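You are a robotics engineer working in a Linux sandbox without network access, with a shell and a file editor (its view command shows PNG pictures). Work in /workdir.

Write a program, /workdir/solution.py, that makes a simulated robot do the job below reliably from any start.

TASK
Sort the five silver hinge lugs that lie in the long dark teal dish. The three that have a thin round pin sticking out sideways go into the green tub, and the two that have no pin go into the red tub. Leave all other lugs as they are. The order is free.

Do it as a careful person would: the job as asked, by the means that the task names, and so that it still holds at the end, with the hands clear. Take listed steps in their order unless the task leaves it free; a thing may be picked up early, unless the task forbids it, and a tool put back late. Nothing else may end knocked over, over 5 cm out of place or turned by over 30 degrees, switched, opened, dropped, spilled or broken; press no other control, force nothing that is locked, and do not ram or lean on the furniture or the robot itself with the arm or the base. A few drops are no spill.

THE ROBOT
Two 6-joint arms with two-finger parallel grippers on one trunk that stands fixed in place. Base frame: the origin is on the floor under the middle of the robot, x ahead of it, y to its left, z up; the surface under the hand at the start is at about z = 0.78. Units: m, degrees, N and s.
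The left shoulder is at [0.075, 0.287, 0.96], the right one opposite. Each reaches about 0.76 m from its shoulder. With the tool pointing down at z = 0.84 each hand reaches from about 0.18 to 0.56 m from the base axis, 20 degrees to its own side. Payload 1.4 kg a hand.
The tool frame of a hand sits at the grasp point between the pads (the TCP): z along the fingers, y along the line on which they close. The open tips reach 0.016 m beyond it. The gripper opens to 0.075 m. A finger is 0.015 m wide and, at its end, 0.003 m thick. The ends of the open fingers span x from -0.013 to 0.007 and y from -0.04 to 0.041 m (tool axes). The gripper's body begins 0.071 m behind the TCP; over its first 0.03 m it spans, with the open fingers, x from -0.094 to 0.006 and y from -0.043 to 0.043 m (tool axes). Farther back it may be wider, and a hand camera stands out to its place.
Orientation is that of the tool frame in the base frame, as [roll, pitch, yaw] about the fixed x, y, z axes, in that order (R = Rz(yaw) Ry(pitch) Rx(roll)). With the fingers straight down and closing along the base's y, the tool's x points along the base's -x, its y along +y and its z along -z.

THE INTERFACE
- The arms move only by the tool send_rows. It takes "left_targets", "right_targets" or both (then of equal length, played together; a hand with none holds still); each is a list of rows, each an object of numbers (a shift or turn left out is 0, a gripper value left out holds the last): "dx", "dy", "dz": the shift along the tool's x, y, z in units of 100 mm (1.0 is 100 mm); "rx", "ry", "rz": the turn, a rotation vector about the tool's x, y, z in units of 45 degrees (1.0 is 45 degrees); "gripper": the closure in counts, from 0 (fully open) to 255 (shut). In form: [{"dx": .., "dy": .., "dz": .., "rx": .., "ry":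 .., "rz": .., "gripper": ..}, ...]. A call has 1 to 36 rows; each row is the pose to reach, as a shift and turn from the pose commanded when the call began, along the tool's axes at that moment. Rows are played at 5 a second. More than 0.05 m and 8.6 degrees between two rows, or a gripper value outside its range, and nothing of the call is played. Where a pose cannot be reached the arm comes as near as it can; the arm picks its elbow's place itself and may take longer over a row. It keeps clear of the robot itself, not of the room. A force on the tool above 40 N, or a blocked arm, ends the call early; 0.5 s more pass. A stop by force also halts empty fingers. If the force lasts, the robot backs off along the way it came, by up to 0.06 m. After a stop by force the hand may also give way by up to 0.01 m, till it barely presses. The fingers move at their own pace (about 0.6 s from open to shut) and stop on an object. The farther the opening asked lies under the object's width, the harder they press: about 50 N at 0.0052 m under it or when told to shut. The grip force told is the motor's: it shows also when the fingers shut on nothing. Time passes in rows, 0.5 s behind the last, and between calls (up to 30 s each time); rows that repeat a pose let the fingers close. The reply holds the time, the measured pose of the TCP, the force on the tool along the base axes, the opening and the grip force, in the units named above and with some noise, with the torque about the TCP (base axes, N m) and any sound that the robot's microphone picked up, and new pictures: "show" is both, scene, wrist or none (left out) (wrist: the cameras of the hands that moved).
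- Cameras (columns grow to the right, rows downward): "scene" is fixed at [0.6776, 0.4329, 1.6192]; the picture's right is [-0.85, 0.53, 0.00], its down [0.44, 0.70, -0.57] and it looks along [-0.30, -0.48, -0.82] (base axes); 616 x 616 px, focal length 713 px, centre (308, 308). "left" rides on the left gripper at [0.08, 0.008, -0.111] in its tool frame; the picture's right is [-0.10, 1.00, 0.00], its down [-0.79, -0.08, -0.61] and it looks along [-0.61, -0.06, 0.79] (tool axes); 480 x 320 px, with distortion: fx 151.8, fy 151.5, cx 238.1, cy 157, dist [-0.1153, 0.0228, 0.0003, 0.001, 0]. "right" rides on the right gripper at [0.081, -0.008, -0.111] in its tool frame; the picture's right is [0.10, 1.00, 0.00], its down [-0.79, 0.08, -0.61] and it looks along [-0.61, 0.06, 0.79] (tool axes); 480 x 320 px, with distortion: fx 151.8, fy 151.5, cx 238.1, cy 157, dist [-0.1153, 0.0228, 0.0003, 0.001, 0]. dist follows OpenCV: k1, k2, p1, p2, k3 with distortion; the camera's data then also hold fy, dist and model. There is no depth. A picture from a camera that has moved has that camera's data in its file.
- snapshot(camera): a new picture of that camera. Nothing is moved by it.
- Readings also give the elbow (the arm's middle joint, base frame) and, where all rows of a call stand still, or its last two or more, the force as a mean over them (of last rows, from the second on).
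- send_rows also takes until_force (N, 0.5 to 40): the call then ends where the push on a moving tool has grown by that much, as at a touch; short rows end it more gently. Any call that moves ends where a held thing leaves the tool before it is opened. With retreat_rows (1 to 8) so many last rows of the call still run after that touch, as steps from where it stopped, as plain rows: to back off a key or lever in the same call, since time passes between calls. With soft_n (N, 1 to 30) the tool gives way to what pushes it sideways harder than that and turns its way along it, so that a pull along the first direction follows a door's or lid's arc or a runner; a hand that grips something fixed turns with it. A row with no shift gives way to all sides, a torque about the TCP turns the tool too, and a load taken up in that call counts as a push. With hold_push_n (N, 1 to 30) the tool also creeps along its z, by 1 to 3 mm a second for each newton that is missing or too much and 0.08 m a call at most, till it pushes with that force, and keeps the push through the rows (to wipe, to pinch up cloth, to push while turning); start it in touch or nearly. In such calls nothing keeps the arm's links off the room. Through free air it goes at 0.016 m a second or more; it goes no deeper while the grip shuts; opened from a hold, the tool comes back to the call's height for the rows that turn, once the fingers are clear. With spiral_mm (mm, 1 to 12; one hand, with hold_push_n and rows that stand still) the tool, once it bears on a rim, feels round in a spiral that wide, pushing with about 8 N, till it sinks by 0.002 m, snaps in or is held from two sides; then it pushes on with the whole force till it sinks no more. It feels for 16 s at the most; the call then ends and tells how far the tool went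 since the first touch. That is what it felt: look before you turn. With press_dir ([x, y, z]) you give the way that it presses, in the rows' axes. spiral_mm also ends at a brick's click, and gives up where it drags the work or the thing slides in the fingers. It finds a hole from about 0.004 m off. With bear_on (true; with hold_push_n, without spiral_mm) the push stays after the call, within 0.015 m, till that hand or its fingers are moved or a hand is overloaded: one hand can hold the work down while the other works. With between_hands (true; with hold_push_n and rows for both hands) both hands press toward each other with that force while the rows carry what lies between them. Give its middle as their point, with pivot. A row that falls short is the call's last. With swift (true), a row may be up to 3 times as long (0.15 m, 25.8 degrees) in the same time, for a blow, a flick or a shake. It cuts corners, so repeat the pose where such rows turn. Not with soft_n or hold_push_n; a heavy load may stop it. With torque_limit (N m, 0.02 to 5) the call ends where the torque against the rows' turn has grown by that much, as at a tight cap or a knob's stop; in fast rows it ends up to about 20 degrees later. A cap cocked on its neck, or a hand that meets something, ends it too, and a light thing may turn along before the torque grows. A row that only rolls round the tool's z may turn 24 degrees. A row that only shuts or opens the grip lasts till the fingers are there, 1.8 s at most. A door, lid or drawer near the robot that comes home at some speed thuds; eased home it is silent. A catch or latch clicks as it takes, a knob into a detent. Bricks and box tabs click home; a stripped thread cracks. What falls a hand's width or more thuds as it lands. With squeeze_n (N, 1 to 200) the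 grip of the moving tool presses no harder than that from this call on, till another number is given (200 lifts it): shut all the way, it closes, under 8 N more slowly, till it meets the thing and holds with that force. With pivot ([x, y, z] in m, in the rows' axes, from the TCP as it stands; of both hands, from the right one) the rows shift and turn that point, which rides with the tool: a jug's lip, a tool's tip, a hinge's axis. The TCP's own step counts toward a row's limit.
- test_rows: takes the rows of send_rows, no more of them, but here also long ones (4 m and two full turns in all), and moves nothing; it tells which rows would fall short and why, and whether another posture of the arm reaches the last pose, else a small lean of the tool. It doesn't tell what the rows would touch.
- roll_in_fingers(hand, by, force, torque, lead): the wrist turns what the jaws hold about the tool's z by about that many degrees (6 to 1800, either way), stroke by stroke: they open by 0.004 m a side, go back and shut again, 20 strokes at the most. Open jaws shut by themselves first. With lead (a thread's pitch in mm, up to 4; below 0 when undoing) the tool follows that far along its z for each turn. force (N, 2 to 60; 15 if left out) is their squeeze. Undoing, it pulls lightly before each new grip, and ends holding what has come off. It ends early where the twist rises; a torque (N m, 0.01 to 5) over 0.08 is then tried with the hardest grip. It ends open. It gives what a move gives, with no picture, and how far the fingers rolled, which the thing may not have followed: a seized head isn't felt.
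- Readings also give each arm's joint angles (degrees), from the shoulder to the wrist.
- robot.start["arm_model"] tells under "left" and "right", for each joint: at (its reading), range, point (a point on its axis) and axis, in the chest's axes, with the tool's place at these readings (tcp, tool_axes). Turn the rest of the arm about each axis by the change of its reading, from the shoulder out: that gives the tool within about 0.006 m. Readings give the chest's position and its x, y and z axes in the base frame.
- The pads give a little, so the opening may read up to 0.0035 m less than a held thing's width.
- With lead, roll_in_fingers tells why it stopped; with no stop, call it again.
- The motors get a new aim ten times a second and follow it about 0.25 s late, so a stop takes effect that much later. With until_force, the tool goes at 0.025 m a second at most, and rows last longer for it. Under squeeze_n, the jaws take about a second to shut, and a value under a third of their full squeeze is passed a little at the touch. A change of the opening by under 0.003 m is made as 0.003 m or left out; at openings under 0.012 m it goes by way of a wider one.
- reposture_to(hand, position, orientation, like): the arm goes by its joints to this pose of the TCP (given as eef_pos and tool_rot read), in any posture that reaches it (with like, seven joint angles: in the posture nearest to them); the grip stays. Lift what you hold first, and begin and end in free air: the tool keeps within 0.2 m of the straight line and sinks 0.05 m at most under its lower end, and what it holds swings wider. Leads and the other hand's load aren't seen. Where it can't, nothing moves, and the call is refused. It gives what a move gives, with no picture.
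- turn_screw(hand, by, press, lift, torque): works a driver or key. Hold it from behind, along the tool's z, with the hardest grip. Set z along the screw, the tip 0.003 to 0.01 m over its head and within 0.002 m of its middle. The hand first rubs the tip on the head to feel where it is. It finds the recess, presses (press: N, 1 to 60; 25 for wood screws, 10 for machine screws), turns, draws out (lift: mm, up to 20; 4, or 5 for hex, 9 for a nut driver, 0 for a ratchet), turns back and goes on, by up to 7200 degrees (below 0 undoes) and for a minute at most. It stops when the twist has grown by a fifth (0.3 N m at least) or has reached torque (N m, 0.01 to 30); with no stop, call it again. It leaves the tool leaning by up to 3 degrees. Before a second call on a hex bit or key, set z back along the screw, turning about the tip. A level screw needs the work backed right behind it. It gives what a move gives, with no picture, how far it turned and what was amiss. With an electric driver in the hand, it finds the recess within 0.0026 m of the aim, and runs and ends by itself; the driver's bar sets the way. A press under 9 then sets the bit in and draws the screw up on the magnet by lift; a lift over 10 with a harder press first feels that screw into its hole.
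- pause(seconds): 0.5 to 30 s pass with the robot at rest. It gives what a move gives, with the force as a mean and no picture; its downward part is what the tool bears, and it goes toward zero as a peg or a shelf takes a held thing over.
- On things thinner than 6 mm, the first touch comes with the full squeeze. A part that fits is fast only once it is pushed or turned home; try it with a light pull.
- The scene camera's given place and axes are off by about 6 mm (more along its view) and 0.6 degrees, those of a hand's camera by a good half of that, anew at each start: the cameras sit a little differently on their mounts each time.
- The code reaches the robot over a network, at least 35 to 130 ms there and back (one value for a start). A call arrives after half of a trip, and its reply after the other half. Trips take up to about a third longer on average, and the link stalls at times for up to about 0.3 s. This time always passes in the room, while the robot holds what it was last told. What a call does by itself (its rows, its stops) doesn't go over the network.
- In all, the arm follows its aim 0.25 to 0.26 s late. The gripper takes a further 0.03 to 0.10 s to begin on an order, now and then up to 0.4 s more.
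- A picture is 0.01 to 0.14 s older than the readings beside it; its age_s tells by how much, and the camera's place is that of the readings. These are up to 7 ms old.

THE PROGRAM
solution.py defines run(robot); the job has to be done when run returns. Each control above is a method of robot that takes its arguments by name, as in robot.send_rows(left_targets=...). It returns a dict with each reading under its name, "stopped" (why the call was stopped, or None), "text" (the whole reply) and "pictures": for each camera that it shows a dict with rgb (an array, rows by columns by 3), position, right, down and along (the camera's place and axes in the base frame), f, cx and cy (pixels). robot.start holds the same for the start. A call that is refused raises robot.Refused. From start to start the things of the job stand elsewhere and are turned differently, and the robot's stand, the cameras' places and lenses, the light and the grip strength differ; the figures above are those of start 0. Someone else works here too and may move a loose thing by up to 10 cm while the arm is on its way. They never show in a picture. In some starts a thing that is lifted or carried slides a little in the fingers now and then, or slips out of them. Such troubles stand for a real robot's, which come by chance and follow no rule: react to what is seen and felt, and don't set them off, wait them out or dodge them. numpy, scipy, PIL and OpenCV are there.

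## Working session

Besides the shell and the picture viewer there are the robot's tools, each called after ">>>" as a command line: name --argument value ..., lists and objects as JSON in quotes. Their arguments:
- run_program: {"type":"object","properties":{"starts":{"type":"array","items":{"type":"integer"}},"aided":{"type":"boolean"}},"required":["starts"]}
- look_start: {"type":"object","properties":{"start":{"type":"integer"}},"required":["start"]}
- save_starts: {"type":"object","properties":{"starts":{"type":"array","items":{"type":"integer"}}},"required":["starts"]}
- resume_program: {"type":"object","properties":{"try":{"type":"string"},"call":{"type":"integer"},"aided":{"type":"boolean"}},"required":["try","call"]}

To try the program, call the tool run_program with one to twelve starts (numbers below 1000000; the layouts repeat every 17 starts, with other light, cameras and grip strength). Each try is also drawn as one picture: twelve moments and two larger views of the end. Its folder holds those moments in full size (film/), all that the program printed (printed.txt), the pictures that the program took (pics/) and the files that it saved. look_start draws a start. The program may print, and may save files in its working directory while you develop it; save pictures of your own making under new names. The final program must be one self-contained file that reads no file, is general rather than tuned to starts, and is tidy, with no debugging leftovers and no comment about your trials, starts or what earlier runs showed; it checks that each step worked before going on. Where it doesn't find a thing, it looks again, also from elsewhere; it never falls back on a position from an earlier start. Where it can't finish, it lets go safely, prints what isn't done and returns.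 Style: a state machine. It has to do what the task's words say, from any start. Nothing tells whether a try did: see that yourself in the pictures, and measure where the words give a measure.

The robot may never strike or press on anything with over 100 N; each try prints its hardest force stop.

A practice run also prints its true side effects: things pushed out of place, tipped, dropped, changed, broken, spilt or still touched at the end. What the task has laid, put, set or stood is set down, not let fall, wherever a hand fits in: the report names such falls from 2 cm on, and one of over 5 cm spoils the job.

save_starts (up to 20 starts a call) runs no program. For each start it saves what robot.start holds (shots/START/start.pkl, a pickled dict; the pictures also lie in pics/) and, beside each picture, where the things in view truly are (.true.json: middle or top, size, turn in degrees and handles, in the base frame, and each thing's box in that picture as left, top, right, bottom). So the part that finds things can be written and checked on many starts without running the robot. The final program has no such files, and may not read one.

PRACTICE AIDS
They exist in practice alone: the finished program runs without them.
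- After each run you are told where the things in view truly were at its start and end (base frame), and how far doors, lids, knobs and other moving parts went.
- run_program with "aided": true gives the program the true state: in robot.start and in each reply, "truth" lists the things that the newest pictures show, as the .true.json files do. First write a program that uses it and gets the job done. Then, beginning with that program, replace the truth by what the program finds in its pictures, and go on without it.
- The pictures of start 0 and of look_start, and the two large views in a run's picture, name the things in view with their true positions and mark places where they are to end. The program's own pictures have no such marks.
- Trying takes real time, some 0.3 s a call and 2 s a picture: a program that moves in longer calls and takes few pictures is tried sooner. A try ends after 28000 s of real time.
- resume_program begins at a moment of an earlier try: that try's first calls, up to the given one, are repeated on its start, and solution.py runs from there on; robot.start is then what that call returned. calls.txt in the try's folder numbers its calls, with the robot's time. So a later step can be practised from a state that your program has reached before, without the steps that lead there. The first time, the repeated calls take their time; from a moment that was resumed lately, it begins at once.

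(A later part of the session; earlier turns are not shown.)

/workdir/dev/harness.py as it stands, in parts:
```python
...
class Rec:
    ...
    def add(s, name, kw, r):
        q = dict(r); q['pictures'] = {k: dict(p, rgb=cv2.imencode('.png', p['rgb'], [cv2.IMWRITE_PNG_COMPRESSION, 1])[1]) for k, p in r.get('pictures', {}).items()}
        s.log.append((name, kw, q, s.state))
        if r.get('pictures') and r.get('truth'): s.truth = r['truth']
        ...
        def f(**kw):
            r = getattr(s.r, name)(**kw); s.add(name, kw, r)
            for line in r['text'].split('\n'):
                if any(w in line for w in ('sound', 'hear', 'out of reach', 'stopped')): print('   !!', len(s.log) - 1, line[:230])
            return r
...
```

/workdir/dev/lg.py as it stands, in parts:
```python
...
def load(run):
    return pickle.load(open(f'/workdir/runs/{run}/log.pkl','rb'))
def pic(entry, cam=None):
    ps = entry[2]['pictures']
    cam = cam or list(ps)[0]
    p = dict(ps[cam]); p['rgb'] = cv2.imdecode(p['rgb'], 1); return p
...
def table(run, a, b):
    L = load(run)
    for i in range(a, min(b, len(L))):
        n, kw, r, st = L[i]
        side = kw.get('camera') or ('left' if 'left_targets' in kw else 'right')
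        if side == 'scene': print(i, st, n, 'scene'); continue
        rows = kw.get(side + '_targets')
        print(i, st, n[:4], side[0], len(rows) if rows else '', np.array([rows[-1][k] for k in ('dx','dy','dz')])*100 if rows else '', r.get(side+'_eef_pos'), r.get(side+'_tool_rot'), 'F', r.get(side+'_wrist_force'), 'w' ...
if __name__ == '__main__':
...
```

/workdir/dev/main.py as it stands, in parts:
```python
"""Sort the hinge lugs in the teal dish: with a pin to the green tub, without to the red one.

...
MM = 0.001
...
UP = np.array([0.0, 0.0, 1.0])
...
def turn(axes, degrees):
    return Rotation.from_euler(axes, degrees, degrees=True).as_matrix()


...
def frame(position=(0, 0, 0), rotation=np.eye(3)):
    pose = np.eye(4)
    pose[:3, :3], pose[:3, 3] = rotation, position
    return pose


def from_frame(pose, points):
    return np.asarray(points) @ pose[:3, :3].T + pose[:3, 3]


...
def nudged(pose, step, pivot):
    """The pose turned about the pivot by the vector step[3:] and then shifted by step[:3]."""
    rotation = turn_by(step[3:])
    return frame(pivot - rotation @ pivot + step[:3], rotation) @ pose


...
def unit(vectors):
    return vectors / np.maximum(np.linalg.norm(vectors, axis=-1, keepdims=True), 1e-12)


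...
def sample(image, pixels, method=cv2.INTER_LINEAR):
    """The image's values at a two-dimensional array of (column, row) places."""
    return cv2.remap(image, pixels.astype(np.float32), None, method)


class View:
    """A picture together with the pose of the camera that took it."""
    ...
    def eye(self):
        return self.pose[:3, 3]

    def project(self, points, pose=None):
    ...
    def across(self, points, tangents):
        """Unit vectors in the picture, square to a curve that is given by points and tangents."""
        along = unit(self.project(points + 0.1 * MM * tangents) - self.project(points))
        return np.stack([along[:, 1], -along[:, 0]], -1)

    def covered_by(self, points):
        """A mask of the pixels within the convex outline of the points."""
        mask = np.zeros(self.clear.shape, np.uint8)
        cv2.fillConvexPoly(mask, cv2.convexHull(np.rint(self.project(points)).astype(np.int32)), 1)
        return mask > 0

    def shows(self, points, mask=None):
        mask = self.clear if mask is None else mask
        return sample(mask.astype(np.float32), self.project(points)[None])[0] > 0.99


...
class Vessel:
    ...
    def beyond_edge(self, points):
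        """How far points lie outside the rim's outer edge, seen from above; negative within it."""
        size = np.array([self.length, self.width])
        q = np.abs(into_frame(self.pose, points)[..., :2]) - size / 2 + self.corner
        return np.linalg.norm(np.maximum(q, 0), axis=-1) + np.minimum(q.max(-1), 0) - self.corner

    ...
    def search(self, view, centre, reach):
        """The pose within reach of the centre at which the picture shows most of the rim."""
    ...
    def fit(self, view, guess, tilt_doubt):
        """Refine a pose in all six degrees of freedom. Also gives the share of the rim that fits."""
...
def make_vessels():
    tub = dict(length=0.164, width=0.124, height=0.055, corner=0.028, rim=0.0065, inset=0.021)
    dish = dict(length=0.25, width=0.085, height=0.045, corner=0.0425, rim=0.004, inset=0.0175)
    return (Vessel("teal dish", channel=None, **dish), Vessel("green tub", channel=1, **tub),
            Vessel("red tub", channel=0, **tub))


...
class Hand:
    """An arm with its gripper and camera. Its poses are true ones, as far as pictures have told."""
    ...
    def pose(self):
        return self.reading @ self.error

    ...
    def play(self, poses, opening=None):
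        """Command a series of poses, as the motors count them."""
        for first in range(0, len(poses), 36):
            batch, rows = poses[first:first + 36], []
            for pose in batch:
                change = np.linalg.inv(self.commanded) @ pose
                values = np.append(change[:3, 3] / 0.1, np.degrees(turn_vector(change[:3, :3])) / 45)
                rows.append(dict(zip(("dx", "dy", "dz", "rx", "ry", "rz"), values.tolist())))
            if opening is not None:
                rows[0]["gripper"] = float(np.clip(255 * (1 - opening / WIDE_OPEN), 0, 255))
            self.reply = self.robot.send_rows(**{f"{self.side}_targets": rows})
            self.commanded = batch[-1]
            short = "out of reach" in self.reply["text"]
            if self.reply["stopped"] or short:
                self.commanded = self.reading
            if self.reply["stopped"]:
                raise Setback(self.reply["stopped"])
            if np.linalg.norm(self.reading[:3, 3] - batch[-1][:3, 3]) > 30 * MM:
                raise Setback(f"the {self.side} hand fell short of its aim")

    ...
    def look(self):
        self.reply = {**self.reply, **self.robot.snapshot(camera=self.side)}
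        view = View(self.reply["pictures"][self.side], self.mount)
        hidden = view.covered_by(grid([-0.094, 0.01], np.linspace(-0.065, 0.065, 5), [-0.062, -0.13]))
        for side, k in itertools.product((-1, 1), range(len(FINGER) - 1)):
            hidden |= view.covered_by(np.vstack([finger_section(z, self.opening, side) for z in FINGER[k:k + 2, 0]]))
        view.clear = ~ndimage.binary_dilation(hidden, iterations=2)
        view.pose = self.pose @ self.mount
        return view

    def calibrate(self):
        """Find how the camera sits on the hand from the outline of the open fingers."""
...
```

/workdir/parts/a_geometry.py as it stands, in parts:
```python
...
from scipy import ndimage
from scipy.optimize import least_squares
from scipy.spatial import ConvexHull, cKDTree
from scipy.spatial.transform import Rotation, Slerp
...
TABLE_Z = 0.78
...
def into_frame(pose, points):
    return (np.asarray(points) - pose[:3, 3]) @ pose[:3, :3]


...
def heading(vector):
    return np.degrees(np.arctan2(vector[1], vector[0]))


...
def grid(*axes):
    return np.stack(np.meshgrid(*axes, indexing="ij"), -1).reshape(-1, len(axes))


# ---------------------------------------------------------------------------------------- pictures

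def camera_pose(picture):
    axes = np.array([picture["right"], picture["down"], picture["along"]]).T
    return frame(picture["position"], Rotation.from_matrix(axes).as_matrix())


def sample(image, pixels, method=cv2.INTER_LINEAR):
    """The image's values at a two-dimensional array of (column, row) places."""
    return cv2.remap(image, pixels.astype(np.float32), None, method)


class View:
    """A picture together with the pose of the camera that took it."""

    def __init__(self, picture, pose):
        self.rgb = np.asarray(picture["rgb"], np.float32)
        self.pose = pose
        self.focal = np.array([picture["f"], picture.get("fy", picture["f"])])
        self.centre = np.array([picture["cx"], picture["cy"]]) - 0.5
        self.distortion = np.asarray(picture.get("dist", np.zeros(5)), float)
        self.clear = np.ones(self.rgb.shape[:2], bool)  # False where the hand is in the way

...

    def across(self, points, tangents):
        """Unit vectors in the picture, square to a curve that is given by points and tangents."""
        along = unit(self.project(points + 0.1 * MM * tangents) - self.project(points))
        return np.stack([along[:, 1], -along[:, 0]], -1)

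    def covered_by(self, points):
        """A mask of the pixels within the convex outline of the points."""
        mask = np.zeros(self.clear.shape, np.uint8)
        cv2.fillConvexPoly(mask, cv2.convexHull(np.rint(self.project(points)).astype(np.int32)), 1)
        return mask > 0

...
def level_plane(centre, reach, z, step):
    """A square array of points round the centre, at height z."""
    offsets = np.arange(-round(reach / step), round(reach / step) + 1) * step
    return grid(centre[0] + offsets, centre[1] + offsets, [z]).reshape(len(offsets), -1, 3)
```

View /workdir/dev/z.png

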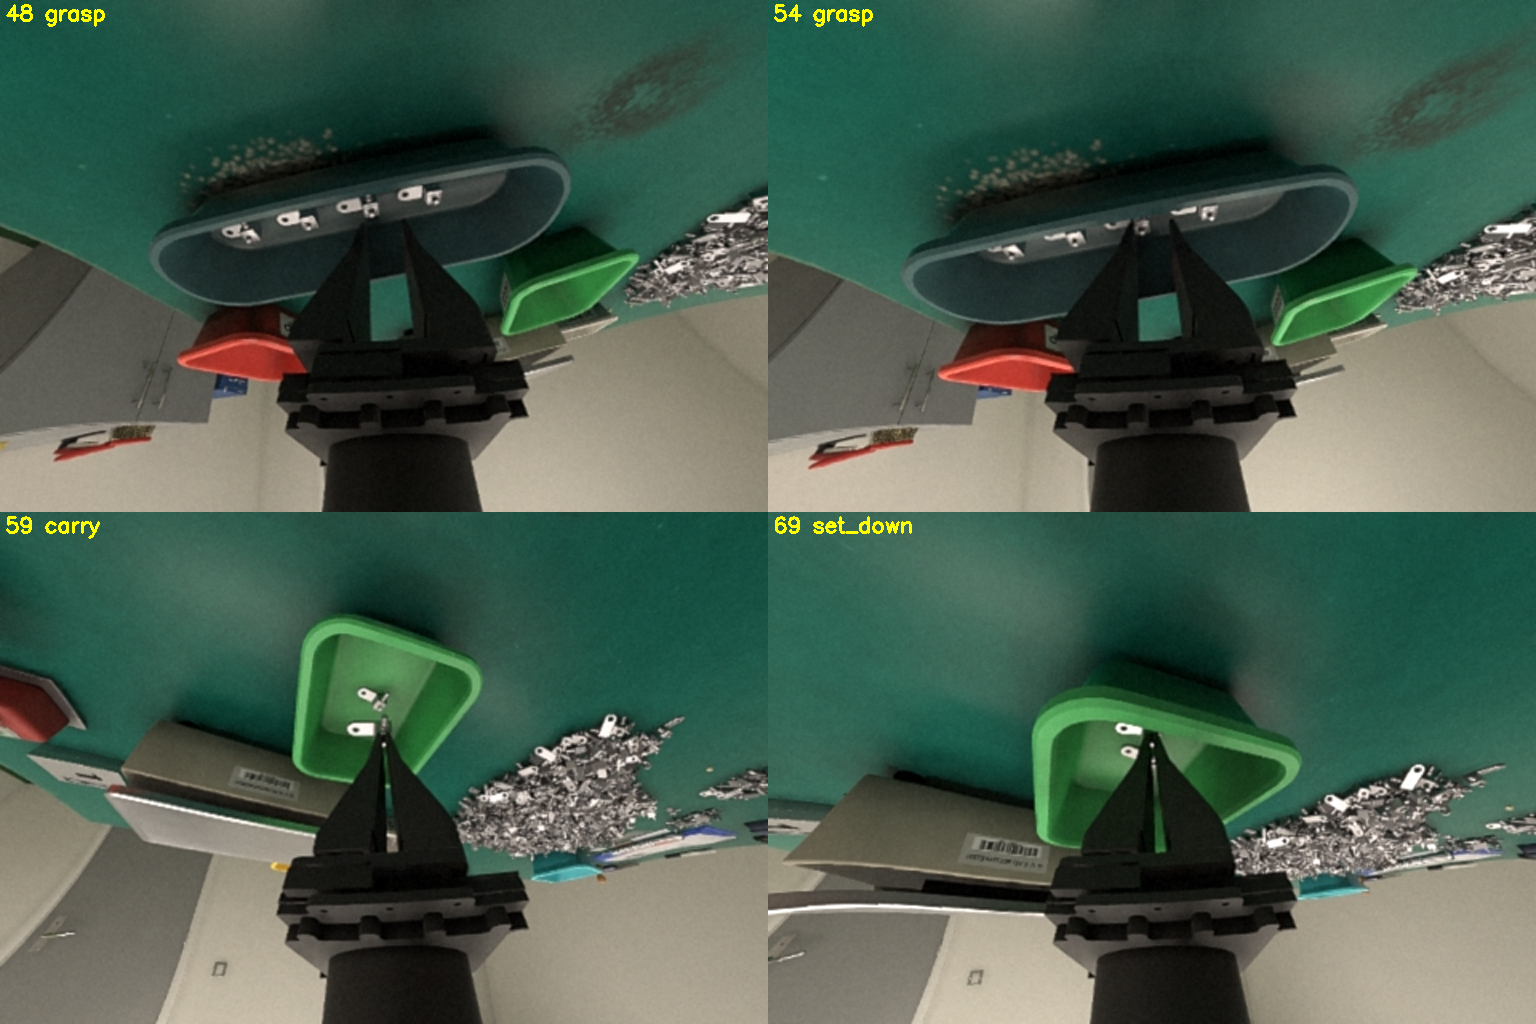

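View /workdir/dev/z2.png

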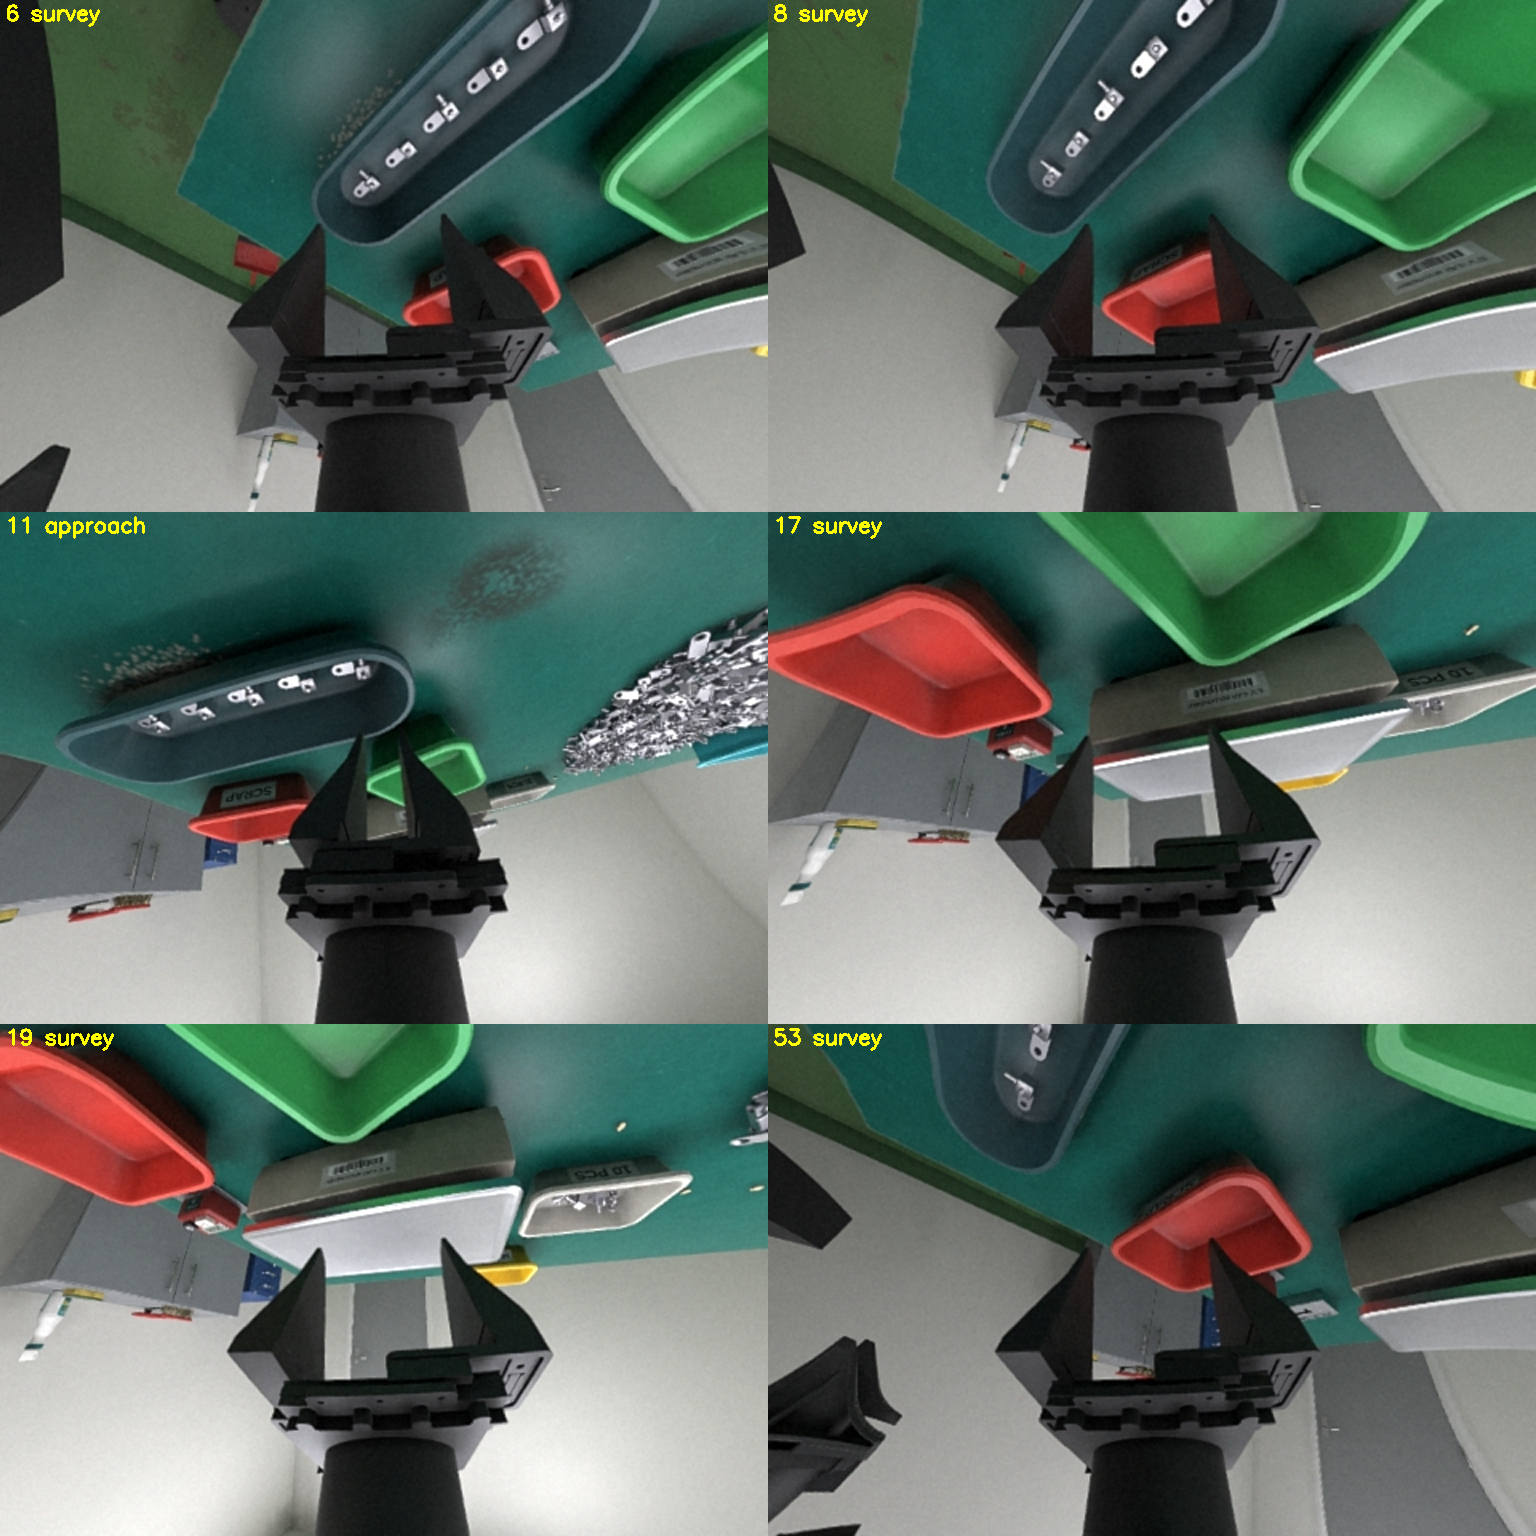

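```bash
cd /workdir && export OMP_NUM_THREADS=1 OPENBLAS_NUM_THREADS=1 && python3 - <<'EOF'
import sys; sys.path.insert(0,'dev')
from lg import *
L=load('006_start4')
print([ (t['name'],t['centre'],t['size'],t['yaw']) for t in L[0][2]['truth'] if 'lug' not in t['name']])
def crop(L,c,x,y,w=190,h=120,g=0.6):
    im=pic(L[c])['rgb'][y:y+h,x:x+w,::-1]
    im=(255*(im/255.)**g).astype(np.uint8)
    return cv2.resize(im,None,fx=4,fy=4,interpolation=cv2.INTER_CUBIC)
L5=load('006_start5')
ims=[crop(L,53,70,0),crop(L,53,290,0,g=1),crop(L5,54,200,80),crop(L5,69,150,90,g=1),crop(L5,54,70,100),crop(L,8,290,40,g=1)]
cv2.imwrite('dev/z.png',np.vstack([np.hstack(ims[i:i+2]) for i in (0,2,4)]))
EOF
```

```text
[('good tub', [0.55, 0.197, 0.807], [0.164, 0.124, 0.055], 23.0), ('scrap tub', [0.574, -0.033, 0.807], [0.164, 0.124, 0.055], -95.0), ('dark teal weighing dish', [0.39, 0.05, 0.802], [0.25, 0.085, 0.045], -90.0)]
```

View /workdir/dev/z.png

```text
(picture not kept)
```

```bash
cd /workdir && export OMP_NUM_THREADS=1 OPENBLAS_NUM_THREADS=1 && cp dev/main.py dev/old1.py && cat > dev/ds.py <<'EOF'
"""dataset of hand pictures with a first camera pose relative to the true vessel"""
import sys; sys.path.insert(0,'/workdir/dev')
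from lg import *
import old1 as M
from old1 import *
NM={'teal dish':'dish','green tub':'good tub','red tub':'scrap tub'}
class Fake:
    def __init__(s,L): s.L=L; s.start=dict(L[0][2]); s.cur=None
    def snapshot(s,camera): return dict(s.cur[2],pictures={camera:pic(s.cur,camera)})
out=[]
for run in ['005_start0']+[f'006_start{k}' for k in range(1,7)]:
    L=load(run); R=Fake(L); H={s:Hand(R,s) for s in ('left','right')}; V=make_vessels(); cal=set(); T={}
    for i,e in enumerate(L):
        n,kw,r,st=e
        for t in r.get('truth') or []:
            if 'lug' not in t['name']: T[t['name']]=t
        if n=='send_rows': H['left' if 'left_targets' in kw else 'right'].reply=r
        if n=='snapshot' and kw['camera']!='scene':
            h=H[kw['camera']]; R.cur=e
            if h.side not in cal: h.calibrate(); cal.add(h.side); continue
            v=h.look()
            for ves in V:
                t=[t for k,t in T.items() if NM[ves.name] in k][0]; ves.pose=frame(np.r_[t['centre'][:2],.78],turn('z',t['yaw']))
            aim=v.eye+(h.pose[:3,3]-v.eye)*(0.5 if st=='survey' else 1)
            ves=min(V,key=lambda q:q.beyond_edge(aim))
            seen,share=max([ves.fit(v,ves.pose,3),ves.fit(v,ves.search(v,ves.middle,.05),3)],key=lambda p:p[1])
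            lugs=[t for t in r['truth'] if 'lug' in t['name'] and ves.beyond_edge(np.array(t['centre']))<0]
            out.append(dict(run=run,call=i,state=st,side=h.side,pic=r['pictures'][h.side],pose=v.pose,clear=np.packbits(v.clear),vessel=V.index(ves),true=[q.pose for q in V],seen=seen,share=share,lugs=lugs,reading=h.reading,mount=h.mount,opening=h.opening,joints=h.reply[h.side+'_joint angles']))
pickle.dump(out,open('/workdir/dev/ds.pkl','wb')); print(len(out),np.bincount([o['vessel'] for o in out]),np.percentile([o['share'] for o in out],[0,5,25,50]))
EOF
time python3 dev/ds.py
```

```text
269 [164  71  34] [0.4423 0.7156 0.8681 0.9444]
real	0m33.304s
user	0m32.780s
sys	0m0.436s
```

```bash
cd /workdir && export OMP_NUM_THREADS=1 OPENBLAS_NUM_THREADS=1 && cat > dev/shape.py <<'EOF'
import sys; sys.path.insert(0,'/workdir/dev')
from lg import *
from old1 import *
D=pickle.load(open('/workdir/dev/ds.pkl','rb'))
def mk(d):
    v=View(dict(d['pic'],rgb=cv2.imdecode(d['pic']['rgb'],1)),d['pose']); v.clear=np.unpackbits(d['clear']).reshape(320,480)>0; return v
def ring(a,b,r,z):
    P=[];N=[]
    for q,(sx,sy) in enumerate([(1,1),(-1,1),(-1,-1),(1,-1)]):
        an=np.radians(q*90+np.linspace(5,85,9)); n=np.c_[np.cos(an),np.sin(an)]
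        P.append(n*r+[sx*(a-r),sy*(b-r)]); N.append(n)
    for s in (1,-1):
        t=np.linspace(-.95,.95,24); P.append(np.c_[t*(a-r),s*b+0*t]); N.append(np.c_[0*t,s+0*t])
        t=np.linspace(-.9,.9,NS); P.append(np.c_[s*a+0*t,t*(b-r)]); N.append(np.c_[s+0*t,0*t])
    P=np.vstack(P);N=np.vstack(N); return np.c_[P,np.full(len(P),z)]*MM,np.c_[N,0*N[:,0]]
which=sys.argv[1]
if which=='dish':
    NS=1; sel=[d for d in D if d['vessel']==0]; S=np.array([[119.5,37,37,45],[123.5,41,41,45],[125,42.5,42.5,41],[107.5,25,25,4.]])
else:
    NS=12; sel=[d for d in D if d['vessel']>0]; S=np.array([[74.5,54.5,21,55],[80.5,60.5,27,55],[82,62,28,50],[61,41,12,4.]])
sel=[d for d in sel if d['share']>.8]
views=[mk(d) for d in sel]; poses=[d['seen'] for d in sel]
keep=[i for i,(v,p) in enumerate(zip(views,poses)) if v.shows(from_frame(p,ring(*S[0])[0]),np.ones((320,480))).mean()>.7]
views=[views[i] for i in keep]; poses=[poses[i] for i in keep]; print(len(keep))
ims=[np.sqrt(cv2.GaussianBlur(v.rgb,(0,0),.6)+10) for v in views]
free=np.ones((4,4),bool); free[:,3]=False; free[2,3]=True; free[2,0]=False
for it in range(8):
    A=np.eye(free.sum())*.3; b=np.zeros(free.sum()); allres=[[] for _ in range(4)]
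    for i,(v,im) in enumerate(zip(views,ims)):
        p=poses[i]; meas=[]
        mouth=v.covered_by(from_frame(p,ring(*(S[0]-[2,2,2,0]))[0]))
        for k in range(4):
            P,N=ring(*S[k]); P=from_frame(p,P); N=N@p[:3,:3].T
            px=v.project(P); ac=v.across(P,np.cross(UP,N)); ac*=np.sign(((v.project(P+N*MM)-px)*ac).sum(1))[:,None]
            sc=((v.project(P+N*MM)-px)*ac).sum(1)
            off=np.arange(-2,2.01,.125); pr=px[:,None]+off[:,None]*ac[:,None]; tg=ac[:,::-1]*[1,-1]
            g=sum(sample(v.rgb,pr+t*tg[:,None]-.7*ac[:,None],cv2.INTER_CUBIC)-sample(v.rgb,pr+t*tg[:,None]+.7*ac[:,None],cv2.INTER_CUBIC) for t in (-2,-1,0,1,2))/5
            g=np.linalg.norm(g,axis=2)*np.sign(g.sum(2))*(-1 if k==0 else 1)
            j=g.argmax(1); ok=v.shows(P)&(g.max(1)>5)&(j>0)&(j<len(off)-1)
            if k<2: ok&=sc*(S[1,0]-S[0,0])>2.2
            if k==2: ok&=(unit(v.eye-P)*N).sum(1)>.35
            if k==3: ok&=v.shows(P,mouth)
            meas.append((px+off[j,None]*ac,ac,ok))
        # thin far rims: centre of the line
        P,N=ring(*(S[0]+S[1])/2); P=from_frame(p,P); N=N@p[:3,:3].T; px=v.project(P); ac=v.across(P,np.cross(UP,N)); sc=np.abs(((v.project(P+N*MM)-px)*ac).sum(1))
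        w=cv2.GaussianBlur(v.rgb,(0,0),.6).min(2); pr=px[:,None]+off[:,None]*ac[:,None]
        c,l,r_=[sample(w,pr+s*2*ac[:,None],cv2.INTER_CUBIC) for s in (0,-1,1)]; g=c-(l+r_)/2; j=g.argmax(1)
        meas.append((px+off[j,None]*ac,ac,v.shows(P)&(g.max(1)>5)&(j>0)&(j<len(off)-1)&(sc*(S[1,0]-S[0,0])<=2.2)))
        def res(x,parts=False):
            S2=S.copy(); S2[free]+=x[6:]; q=nudged(p,x[:6]*[MM,MM,MM,.01,.01,.01],p[:3,3]); R=list(S2)+[(S2[0]+S2[1])/2]
            o=[((v.project(from_frame(q,ring(*R[k])[0]))-m[0])*m[1]).sum(1)[m[2]]*(.5 if k==3 else 1) for k,m in enumerate(meas)]
            return o if parts else np.concatenate(o)
        x=np.zeros(6+free.sum()); r=res(x); J=np.array([(res(x+e*.01)-r)/.01 for e in np.eye(len(x))]).T
        for k,o in enumerate(res(x,True)[:4]): allres[k]+=list(o)
        W=1/(1+(r/.6)**2); H=J.T@(J*W[:,None]); g=J.T@(W*r); Hi=np.linalg.inv(H[:6,:6]+np.eye(6)*.01)
        A+=H[6:,6:]-H[6:,:6]@Hi@H[:6,6:]; b+=g[6:]-H[6:,:6]@Hi@g[:6]
        v.keep=(Hi,H[:6,6:],g[:6])
    ds=-np.linalg.solve(A,b); S[free]+=ds
    for i,v in enumerate(views):
        Hi,B,g=v.keep; poses[i]=nudged(poses[i],-Hi@(g+B@ds)*[MM,MM,MM,.01,.01,.01],poses[i][:3,3])
    if it in(3,7): print(S.round(2),[(len(o),round(np.median(np.abs(o)),2)) for o in allres])
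EOF
time python3 dev/shape.py dish & python3 dev/shape.py tub > /tmp/tub.txt; wait; cat /tmp/tub.txt
```

```text
98
[[122.65  37.92  35.05  45.  ]
 [126.79  41.84  38.89  45.  ]
 [125.    43.86  36.    42.83]
 [110.53  24.93  26.68   4.  ]] [(4484, np.float64(0.12)), (4383, np.float64(0.12)), (1801, np.float64(0.12)), (4228, np.float64(0.12))]
[[122.69  37.9   35.03  45.  ]
 [126.82  41.82  38.85  45.  ]
 [125.    43.85  35.89  42.85]
 [110.55  24.93  26.69   4.  ]] [(4485, np.float64(0.12)), (4375, np.float64(0.12)), (1798, np.float64(0.12)), (4269, np.float64(0.12))]
73
[[74.63 54.69 20.3  55.  ]
 [80.5  60.75 26.05 55.  ]
 [82.   62.28 27.2  52.4 ]
 [61.66 41.41 12.06  4.  ]] [(5529, np.float64(0.13)), (5272, np.float64(0.13)), (735, np.float64(0.13)), (4209, np.float64(0.19))]
[[74.54 54.65 20.08 55.  ]
 [80.38 60.71 25.98 55.  ]
 [82.   62.32 27.33 52.54]
 [61.64 41.39 12.    4.  ]] [(5533, np.float64(0.13)), (5261, np.float64(0.13)), (735, np.float64(0.13)), (4201, np.float64(0.19))]
real	0m26.183s
user	0m25.702s
sys	0m0.432s
```

```bash
cd /workdir && export OMP_NUM_THREADS=1 OPENBLAS_NUM_THREADS=1 && cat > parts/b_vessel.py <<'EOF'
# ----------------------------------------------------------------------------------------- vessels

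@dataclass(eq=False)
class Vessel:
    """An open container with a flat, rounded rectangular rim. Its x axis runs along its length."""
    name: str
    length: float
    width: float
    height: float
    corner: float  # the radius of its outline's corners
    lip: float  # how far within that outline the top of the rim begins,
    mouth: float  # where it ends,
    foot: float  # and where the floor begins
    channel: int | None  # the colour channel that stands out in it, if any
    pose: np.ndarray | None = None

    floor = TABLE_Z + 4 * MM

    @property
    def middle(self):
        return self.pose[:3, 3]

    def outline(self, inset, height, count=96):
        """Evenly spaced points and outward normals of a level ring, in the vessel's own frame."""
        angles = np.radians((np.arange(4)[:, None] * 90 + np.linspace(0.01, 89.99, 16)).ravel())
        angles = np.append(angles, angles[0])
        normals = np.column_stack([np.cos(angles), np.sin(angles), 0 * angles])
        straight = np.array([self.length / 2 - self.corner, self.width / 2 - self.corner, 0])
        points = np.sign(normals) * straight + normals * (self.corner - inset) + UP * height
        way = np.append(0, np.cumsum(np.linalg.norm(np.diff(points, axis=0), axis=1)))
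        marks = np.linspace(0, way[-1], count, endpoint=False)
        both = np.column_stack([np.interp(marks, way, c) for c in np.hstack([points, normals]).T])
        return both[:, :3], both[:, 3:]

    def ring(self, inset, height):
        return from_frame(self.pose, self.outline(inset, height)[0])

    def beyond_edge(self, points):
        """How far points lie outside the vessel's outline, seen from above; negative within it."""
        size = np.array([self.length, self.width])
        q = np.abs(into_frame(self.pose, points)[..., :2]) - size / 2 + self.corner
        return np.linalg.norm(np.maximum(q, 0), axis=-1) + np.minimum(q.max(-1), 0) - self.corner

    def clearance(self, points):
        """The distance of points from the wall. The space under the rim counts as wall."""
        out, z = self.beyond_edge(points), points[..., 2]
        top = TABLE_Z + self.height
        slope = (self.foot - self.mouth) / (top - self.floor)
        within = (slope * (z - self.floor) - self.foot - out) / np.hypot(1, slope)
        return np.maximum(np.maximum(within, out), z - top)

    def has_colour(self, view):
        """An image that is 1 where the colour could be that of this vessel's rim."""
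        rgb = cv2.GaussianBlur(view.rgb, (0, 0), 0.7)
        share = rgb / (rgb.sum(2, keepdims=True) + 1)
        lead = [share[..., k] - np.delete(share, k, 2).max(2) for k in (0, 1)]
        suits = np.maximum(*lead) < 0.12 if self.channel is None else lead[self.channel] > 0.05
        return (suits & view.clear).astype(np.float32)

    def search(self, view, centre, reach):
        """Poses within reach of the centre at which much of the rim shows, the likeliest first."""
        step, directions = 2 * MM, 12
        margin = round((np.hypot(self.length, self.width) / 2) / step)
        plane = level_plane(centre, reach + margin * step, TABLE_Z + self.height, step)
        pixels = view.project(plane)
        image = cv2.GaussianBlur(sample(np.log(view.rgb + 20).mean(2), pixels), (0, 0), 0.5)
        suits = sample(self.has_colour(view), pixels) > 0.5
        lines = []
        for angle in np.arange(directions) * np.pi / directions:
            aside = np.array([np.sin(angle), np.cos(angle)]) * (self.mouth - self.lip + 2 * MM) / step
            flanks = [cv2.warpAffine(image, np.column_stack([np.eye(2), s * aside]), image.shape)
                      for s in (-1, 1)]
            line = np.clip((image - np.maximum(*flanks) - 0.02) / 0.08, 0, 1) * suits
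            lines.append(cv2.GaussianBlur(cv2.dilate(line, np.ones((3, 3))), (0, 0), 0.8))
        points, normals = self.outline((self.lip + self.mouth) / 2, 0, 48)
        size = len(plane) - 2 * margin
        known_yaw = 0 if self.pose is None else heading(self.pose[:3, 0])
        found = []
        for yaw in known_yaw + np.arange(-90, 90, 3):
            rotation = turn("z", yaw)
            cells = np.rint(points @ rotation.T / step).astype(int) + margin
            bins = np.rint(heading(rotation @ normals.T) * directions / 180).astype(int) % directions
            score = sum(lines[k][i:i + size, j:j + size] for (i, j, _), k in zip(cells, bins))
            i, j = np.unravel_index(score.argmax(), score.shape)
            found.append((score.max(), frame(plane[i + margin, j + margin] - UP * self.height, rotation)))
        sectors = [best_first(found[k:k + 10], keep_marks=True)[0] for k in range(0, len(found), 10)]
        return best_first(sectors)

    def fit(self, view, guess, tilt_doubt):
        """Refine a pose in all six degrees of freedom. Gives the share of the rim that fits, too."""
        suits = self.has_colour(view)
        points, normals = self.outline((self.lip + self.mouth) / 2, self.height, 144)
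        pivot = guess[:3, 3] + UP * self.height
        doubt = np.append([30 * MM] * 3, np.radians([tilt_doubt, tilt_doubt, 10]))
        step, share = np.zeros(6), 0.0
        for reach in (10, 7, 5, 4, 4):
            pose = nudged(guess, step, pivot)
            ring, outward = from_frame(pose, points), normals @ pose[:3, :3].T
            pixels = view.project(ring)
            across, scale = view.across(ring, np.cross(UP, outward), outward)
            half = across * np.hypot(scale * (self.mouth - self.lip) / 2, 0.8)[:, None]
            offsets = np.arange(-reach, reach + 0.1, 0.2)
            outer, inner = (-side * view.brightening(pixels + side * half, across, offsets) for side in (1, -1))
            strength = np.sqrt(np.maximum(outer, 0)) + np.sqrt(np.maximum(inner, -inner / 4))
            strength *= sample(suits, pixels[:, None] + offsets[:, None] * across[:, None])
            peaks = strength.argmax(1)
            visible = view.shows(ring)
            found = visible & (strength.max(1) > 3) & (peaks > 0) & (peaks < len(offsets) - 1)
            if found.sum() < len(points) / 5:
                return 0.0, guess
            targets = pixels + offsets[peaks, None] * across

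            def misses(trial):
                seen = view.project(from_frame(nudged(guess, trial, pivot), points))
                return ((seen - targets) * across).sum(1)[found]

            step = robust_fit(misses, step, doubt, tolerance=(reach / 5) ** 2)
            share = (np.abs(misses(step)) < 1).sum() / max(visible.sum(), 0.6 * len(points))
        return share, nudged(guess, step, pivot)

    def locate(self, view, centre, reach, tilt_doubt):
        """The pose in which the vessel shows within reach of the centre, or None."""
        def guesses():
            if self.pose is not None:
                yield self.pose
            yield from self.search(view, centre, reach)

        fits = [(0.7, None)]
        for guess in guesses():
            fits.append(self.fit(view, guess, tilt_doubt))
            if fits[-1][0] > 0.88:
                break
        self.share = max(f[0] for f in fits[1:])  # DEBUG
        return best_first(fits)[0]

    def grounded(self, seen, eye):
        """The pose on the table that looks the same from the eye as a pose that was seen."""
        ray = from_frame(seen, UP * self.height) - eye
        top = eye + ray * (TABLE_Z + self.height - eye[2]) / ray[2]
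        return frame(top - UP * self.height, turn("z", heading(seen[:3, 0])))


def make_vessels():
    tub = dict(length=0.164, width=0.124, height=0.055, corner=0.0275, lip=0.0015, mouth=0.0075, foot=0.0205)
    dish = dict(length=0.25, width=0.085, height=0.045, corner=0.04, lip=0.002, mouth=0.0058, foot=0.018)
    return (Vessel("teal dish", channel=None, **dish), Vessel("green tub", channel=1, **tub),
            Vessel("red tub", channel=0, **tub))


EOF
python3 - <<'EOF'
import re
p='/workdir/parts/a_geometry.py'; s=open(p).read()
s=s.replace('''    return np.stack(np.meshgrid(*axes, indexing="ij"), -1).reshape(-1, len(axes))

''','''    return np.stack(np.meshgrid(*axes, indexing="ij"), -1).reshape(-1, len(axes))


def wrapped(degrees):
    return (degrees + 180) % 360 - 180


def best_first(marked, keep_marks=False):
    """The things of (mark, thing) pairs, by falling mark."""
    pairs = sorted(marked, key=lambda pair: -pair[0])
    return pairs if keep_marks else [thing for _, thing in pairs]


def robust_fit(misses, start, doubt, tolerance):
    """The values, each within about its doubt of zero, for which most misses are within tolerance."""
    values = start
    for _ in range(5):
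        miss = misses(values)
        slopes = np.array([misses(values + e) - miss for e in np.diag(doubt / 1000)]) * 1000
        weighted = slopes / (tolerance ** 2 + miss ** 2)
        values = values - doubt * np.linalg.solve(weighted @ slopes.T + np.eye(len(doubt)),
                                                  weighted @ miss + values / doubt)
    return values

''')
a=s.index('    def across(self'); b=s.index('    def covered_by')
s=s[:a]+'''    def across(self, points, tangents, outward):
        """Unit vectors in the picture that lead square out of a curve, and the pixels to a metre that way."""
        pixels = self.project(points)
        along, out = ((self.project(points + 0.1 * MM * way) - pixels) / (0.1 * MM) for way in (tangents, outward))
        across = unit(along)[:, ::-1] * (1, -1)
        scale = (across * out).sum(1)
        return across * np.sign(scale)[:, None], np.abs(scale)

    def brightening(self, pixels, across, offsets):
        """The step in colour at offsets across a curve; it is negative where it gets darker."""
        probes = pixels[:, None] + offsets[:, None] * across[:, None]
        forth, along = 0.7 * across[:, None], across[:, None, ::-1] * (1, -1)
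        change = np.mean([sample(self.rgb, probes + s * along + forth, cv2.INTER_CUBIC)
                          - sample(self.rgb, probes + s * along - forth, cv2.INTER_CUBIC)
                          for s in (-1.5, -0.5, 0.5, 1.5)], 0)
        return np.linalg.norm(change, axis=2) * np.sign(change.sum(2))

'''+s[b:]
s=s.replace('from scipy.optimize import least_squares\n','')
open(p,'w').write(s)
EOF
cat > dev/tf.py <<'EOF'
import sys,time; sys.path.insert(0,'/workdir/dev')
from lg import *
exec(open('/workdir/parts/a_geometry.py').read()); exec(open('/workdir/parts/b_vessel.py').read())
D=pickle.load(open('/workdir/dev/ds.pkl','rb'))
def mk(d):
    v=View(dict(d['pic'],rgb=cv2.imdecode(d['pic']['rgb'],1)),d['pose']); v.clear=np.unpackbits(d['clear']).reshape(320,480)>0; return v
if __name__=='__main__':
    V=make_vessels(); rng=np.random.default_rng(0); sh=[]; t=time.time(); bad=0
    for d in D:
        v=mk(d); q=V[d['vessel']]; q.pose=d['true'][d['vessel']]
        s=q.locate(v,q.middle,.13,4); d['seen2']=s; d['share2']=q.share; sh.append(q.share)
        vis=v.shows(from_frame(s if s is not None else q.pose,q.outline(0,q.height)[0])).mean()
        if q.share<.85: print(d['run'],d['call'],d['state'],q.name,round(q.share,2),'old',round(d['share'],2),'vis',round(vis,2))
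        if s is not None and len(sys.argv)>1:
            q.pose=nudged(q.pose,np.r_[rng.normal(size=2)*.03,0,0,0,rng.normal()*.1],q.middle)
            s2=q.locate(v,q.middle,.13,4)
            if s2 is None or np.linalg.norm(s2[:3,3]-s[:3,3])>.001: print('   PERT',d['run'],d['call'],round(q.share,2),round(d['share2'],2),round(vis,2),None if s2 is None else ((s2-s)[:3,3]*1e3).round(1))
    print(np.percentile(sh,[0,5,25,50]),(time.time()-t)/len(D))
    pickle.dump(D,open('/workdir/dev/ds.pkl','wb'))
EOF
python3 dev/tf.py p
```

```text
   PERT 005_start0 40 0.62 1.0 0.95 None
005_start0 45 grasp teal dish 0.79 old 0.91 vis 0.84
   PERT 005_start0 45 0.73 0.79 0.84 [ 9.5 -4.9 -6.4]
005_start0 67 set_down green tub 0.76 old 0.74 vis 0.52
005_start0 128 set_down red tub 0.76 old 0.76 vis 0.5
005_start0 141 grasp teal dish 0.75 old 0.79 vis 0.46
005_start0 146 grasp teal dish 0.61 old 0.64 vis 0.42
   PERT 006_start1 11 0.63 0.99 0.96 None
006_start1 17 grasp teal dish 0.75 old 0.84 vis 0.89
006_start1 47 approach teal dish 0.84 old 0.99 vis 0.95
   PERT 006_start1 47 0.59 0.84 0.95 None
006_start1 68 grasp teal dish 0.7 old 0.81 vis 0.83
006_start1 82 set_down green tub 0.8 old 0.76 vis 0.52
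   PERT 006_start1 96 0.83 0.89 0.83 [ 6.2 13.2 -4. ]
006_start1 125 approach teal dish 0.84 old 0.91 vis 0.95
   PERT 006_start1 125 0.83 0.84 0.95 [ 4.4 20.3 -2. ]
   PERT 006_start1 130 0.54 0.95 0.86 None
006_start1 136 grasp teal dish 0.71 old 0.87 vis 0.79
   PERT 006_start1 136 0.73 0.71 0.79 [ 3.2 43.9  1.7]
006_start1 141 carry red tub 0.77 old 0.61 vis 0.84
   PERT 006_start1 141 0.7 0.77 0.84 [ -3.1 -28.9 -11.2]
006_start2 6 survey teal dish 0.67 old 0.71 vis 0.4
006_start2 8 survey teal dish 0.72 old 0.74 vis 0.44
006_start2 38 survey teal dish 0.68 old 0.72 vis 0.4
006_start2 40 survey teal dish 0.74 old 0.76 vis 0.45
006_start2 71 survey teal dish 0.69 old 0.72 vis 0.41
006_start2 73 survey teal dish 0.76 old 0.79 vis 0.46
006_start2 105 survey teal dish 0.83 old 0.86 vis 0.5
006_start2 107 survey teal dish 0.79 old 0.82 vis 0.47
   PERT 006_start2 141 0.96 0.97 0.66 [-1.3 -1.5  0.2]
006_start2 149 survey teal dish 0.65 old 0.66 vis 0.41
006_start2 151 survey teal dish 0.79 old 0.81 vis 0.47
006_start2 153 survey teal dish 0.79 old 0.82 vis 0.48
006_start2 159 grasp teal dish 0.75 old 0.8 vis 0.47
006_start2 168 grasp teal dish 0.72 old 0.74 vis 0.44
   PERT 006_start2 173 0.92 0.99 0.82 [-2.4 -0.6  0.2]
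   PERT 006_start2 181 0.88 0.88 0.69 [ 2.9 -0.1 -0.3]
006_start2 189 survey teal dish 0.81 old 0.71 vis 0.47
   PERT 006_start2 189 0.71 0.81 0.47 [  0.4 -19.4  10.1]
006_start2 191 survey teal dish 0.76 old 0.8 vis 0.46
006_start2 193 survey teal dish 0.81 old 0.83 vis 0.49
006_start2 197 survey teal dish 0.81 old 0.69 vis 0.47
   PERT 006_start2 197 0.71 0.81 0.47 [  0.6 -16.3   7.9]
   PERT 006_start3 11 0.72 1.0 0.96 [-2.5 -4.8  2.5]
   PERT 006_start3 14 0.64 0.99 0.88 None
   PERT 006_start3 42 0.99 0.88 0.98 [-3.5 -0.5  2.4]
006_start3 48 grasp teal dish 0.75 old 0.83 vis 0.88
   PERT 006_start3 48 0.76 0.75 0.88 [ 10.2 -18.8  -4.3]
   PERT 006_start3 56 0.77 0.86 0.67 [ 4.6  1.2 -1.7]
   PERT 006_start3 64 0.76 0.98 0.65 [ 1.1 -3.2  0.8]
   PERT 006_start3 68 0.79 0.89 0.5 [ 1.3 -5.9 -2.3]
006_start3 98 set_down green tub 0.83 old 0.96 vis 0.8
006_start3 107 survey teal dish 0.79 old 0.81 vis 0.47
006_start3 140 approach teal dish 0.79 old 0.92 vis 0.96
   PERT 006_start3 140 0.78 0.79 0.96 [-4.5  2.4  3.5]
006_start3 160 set_down red tub 0.82 old 0.89 vis 0.53
006_start3 165 set_down red tub 0.78 old 0.68 vis 0.51
006_start3 179 survey green tub 0.75 old 0.98 vis 0.7
006_start4 11 approach teal dish 0.73 old 0.87 vis 0.94
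   PERT 006_start4 11 0.91 0.73 0.94 [-14.9  -2.2   9. ]
006_start4 17 survey green tub 0.75 old 0.86 vis 0.59
   PERT 006_start4 17 0.83 0.75 0.59 [ -2.1 -25.8  -8.1]
006_start4 19 survey green tub 0.76 old 0.74 vis 0.46
006_start4 26 approach teal dish 0.79 old 0.65 vis 0.97
   PERT 006_start4 26 0.73 0.79 0.97 [-12.2  -1.8   7.6]
006_start4 32 survey green tub 0.79 old 0.87 vis 0.59
   PERT 006_start4 41 0.76 0.89 0.96 [ 8.1  1.2 -4.8]
006_start4 47 survey green tub 0.82 old 0.83 vis 0.58
   PERT 006_start4 47 0.82 0.82 0.58 [-10.7  -0.4   8.5]
006_start4 53 survey teal dish 0.72 old 0.74 vis 0.43
   PERT 006_start5 14 0.71 0.87 0.82 [-6.  17.   4.7]
   PERT 006_start5 19 0.77 0.95 0.67 [-9.9 24.2  5.5]
006_start5 74 survey teal dish 0.59 old 0.6 vis 0.35
   PERT 006_start5 79 0.89 0.99 0.92 [ 8.4 13.7 -5.4]
   PERT 006_start5 93 0.89 0.99 0.91 [10.4 16.7 -6.7]
   PERT 006_start5 108 0.9 1.0 0.93 [10.4 16.9 -7.1]
006_start6 69 set_down green tub 0.8 old 0.78 vis 0.5
006_start6 151 grasp teal dish 0.8 old 0.81 vis 0.49
006_start6 157 grasp teal dish 0.63 old 0.65 vis 0.38
006_start6 179 survey red tub 0.76 old 0.72 vis 0.46
006_start6 181 survey red tub 0.74 old 0.72 vis 0.45
006_start6 184 survey green tub 0.74 old 0.73 vis 0.45
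006_start6 186 survey green tub 0.8 old 0.8 vis 0.49
[0.5938 0.7407 0.8912 0.9775] 0.342467047467994
```

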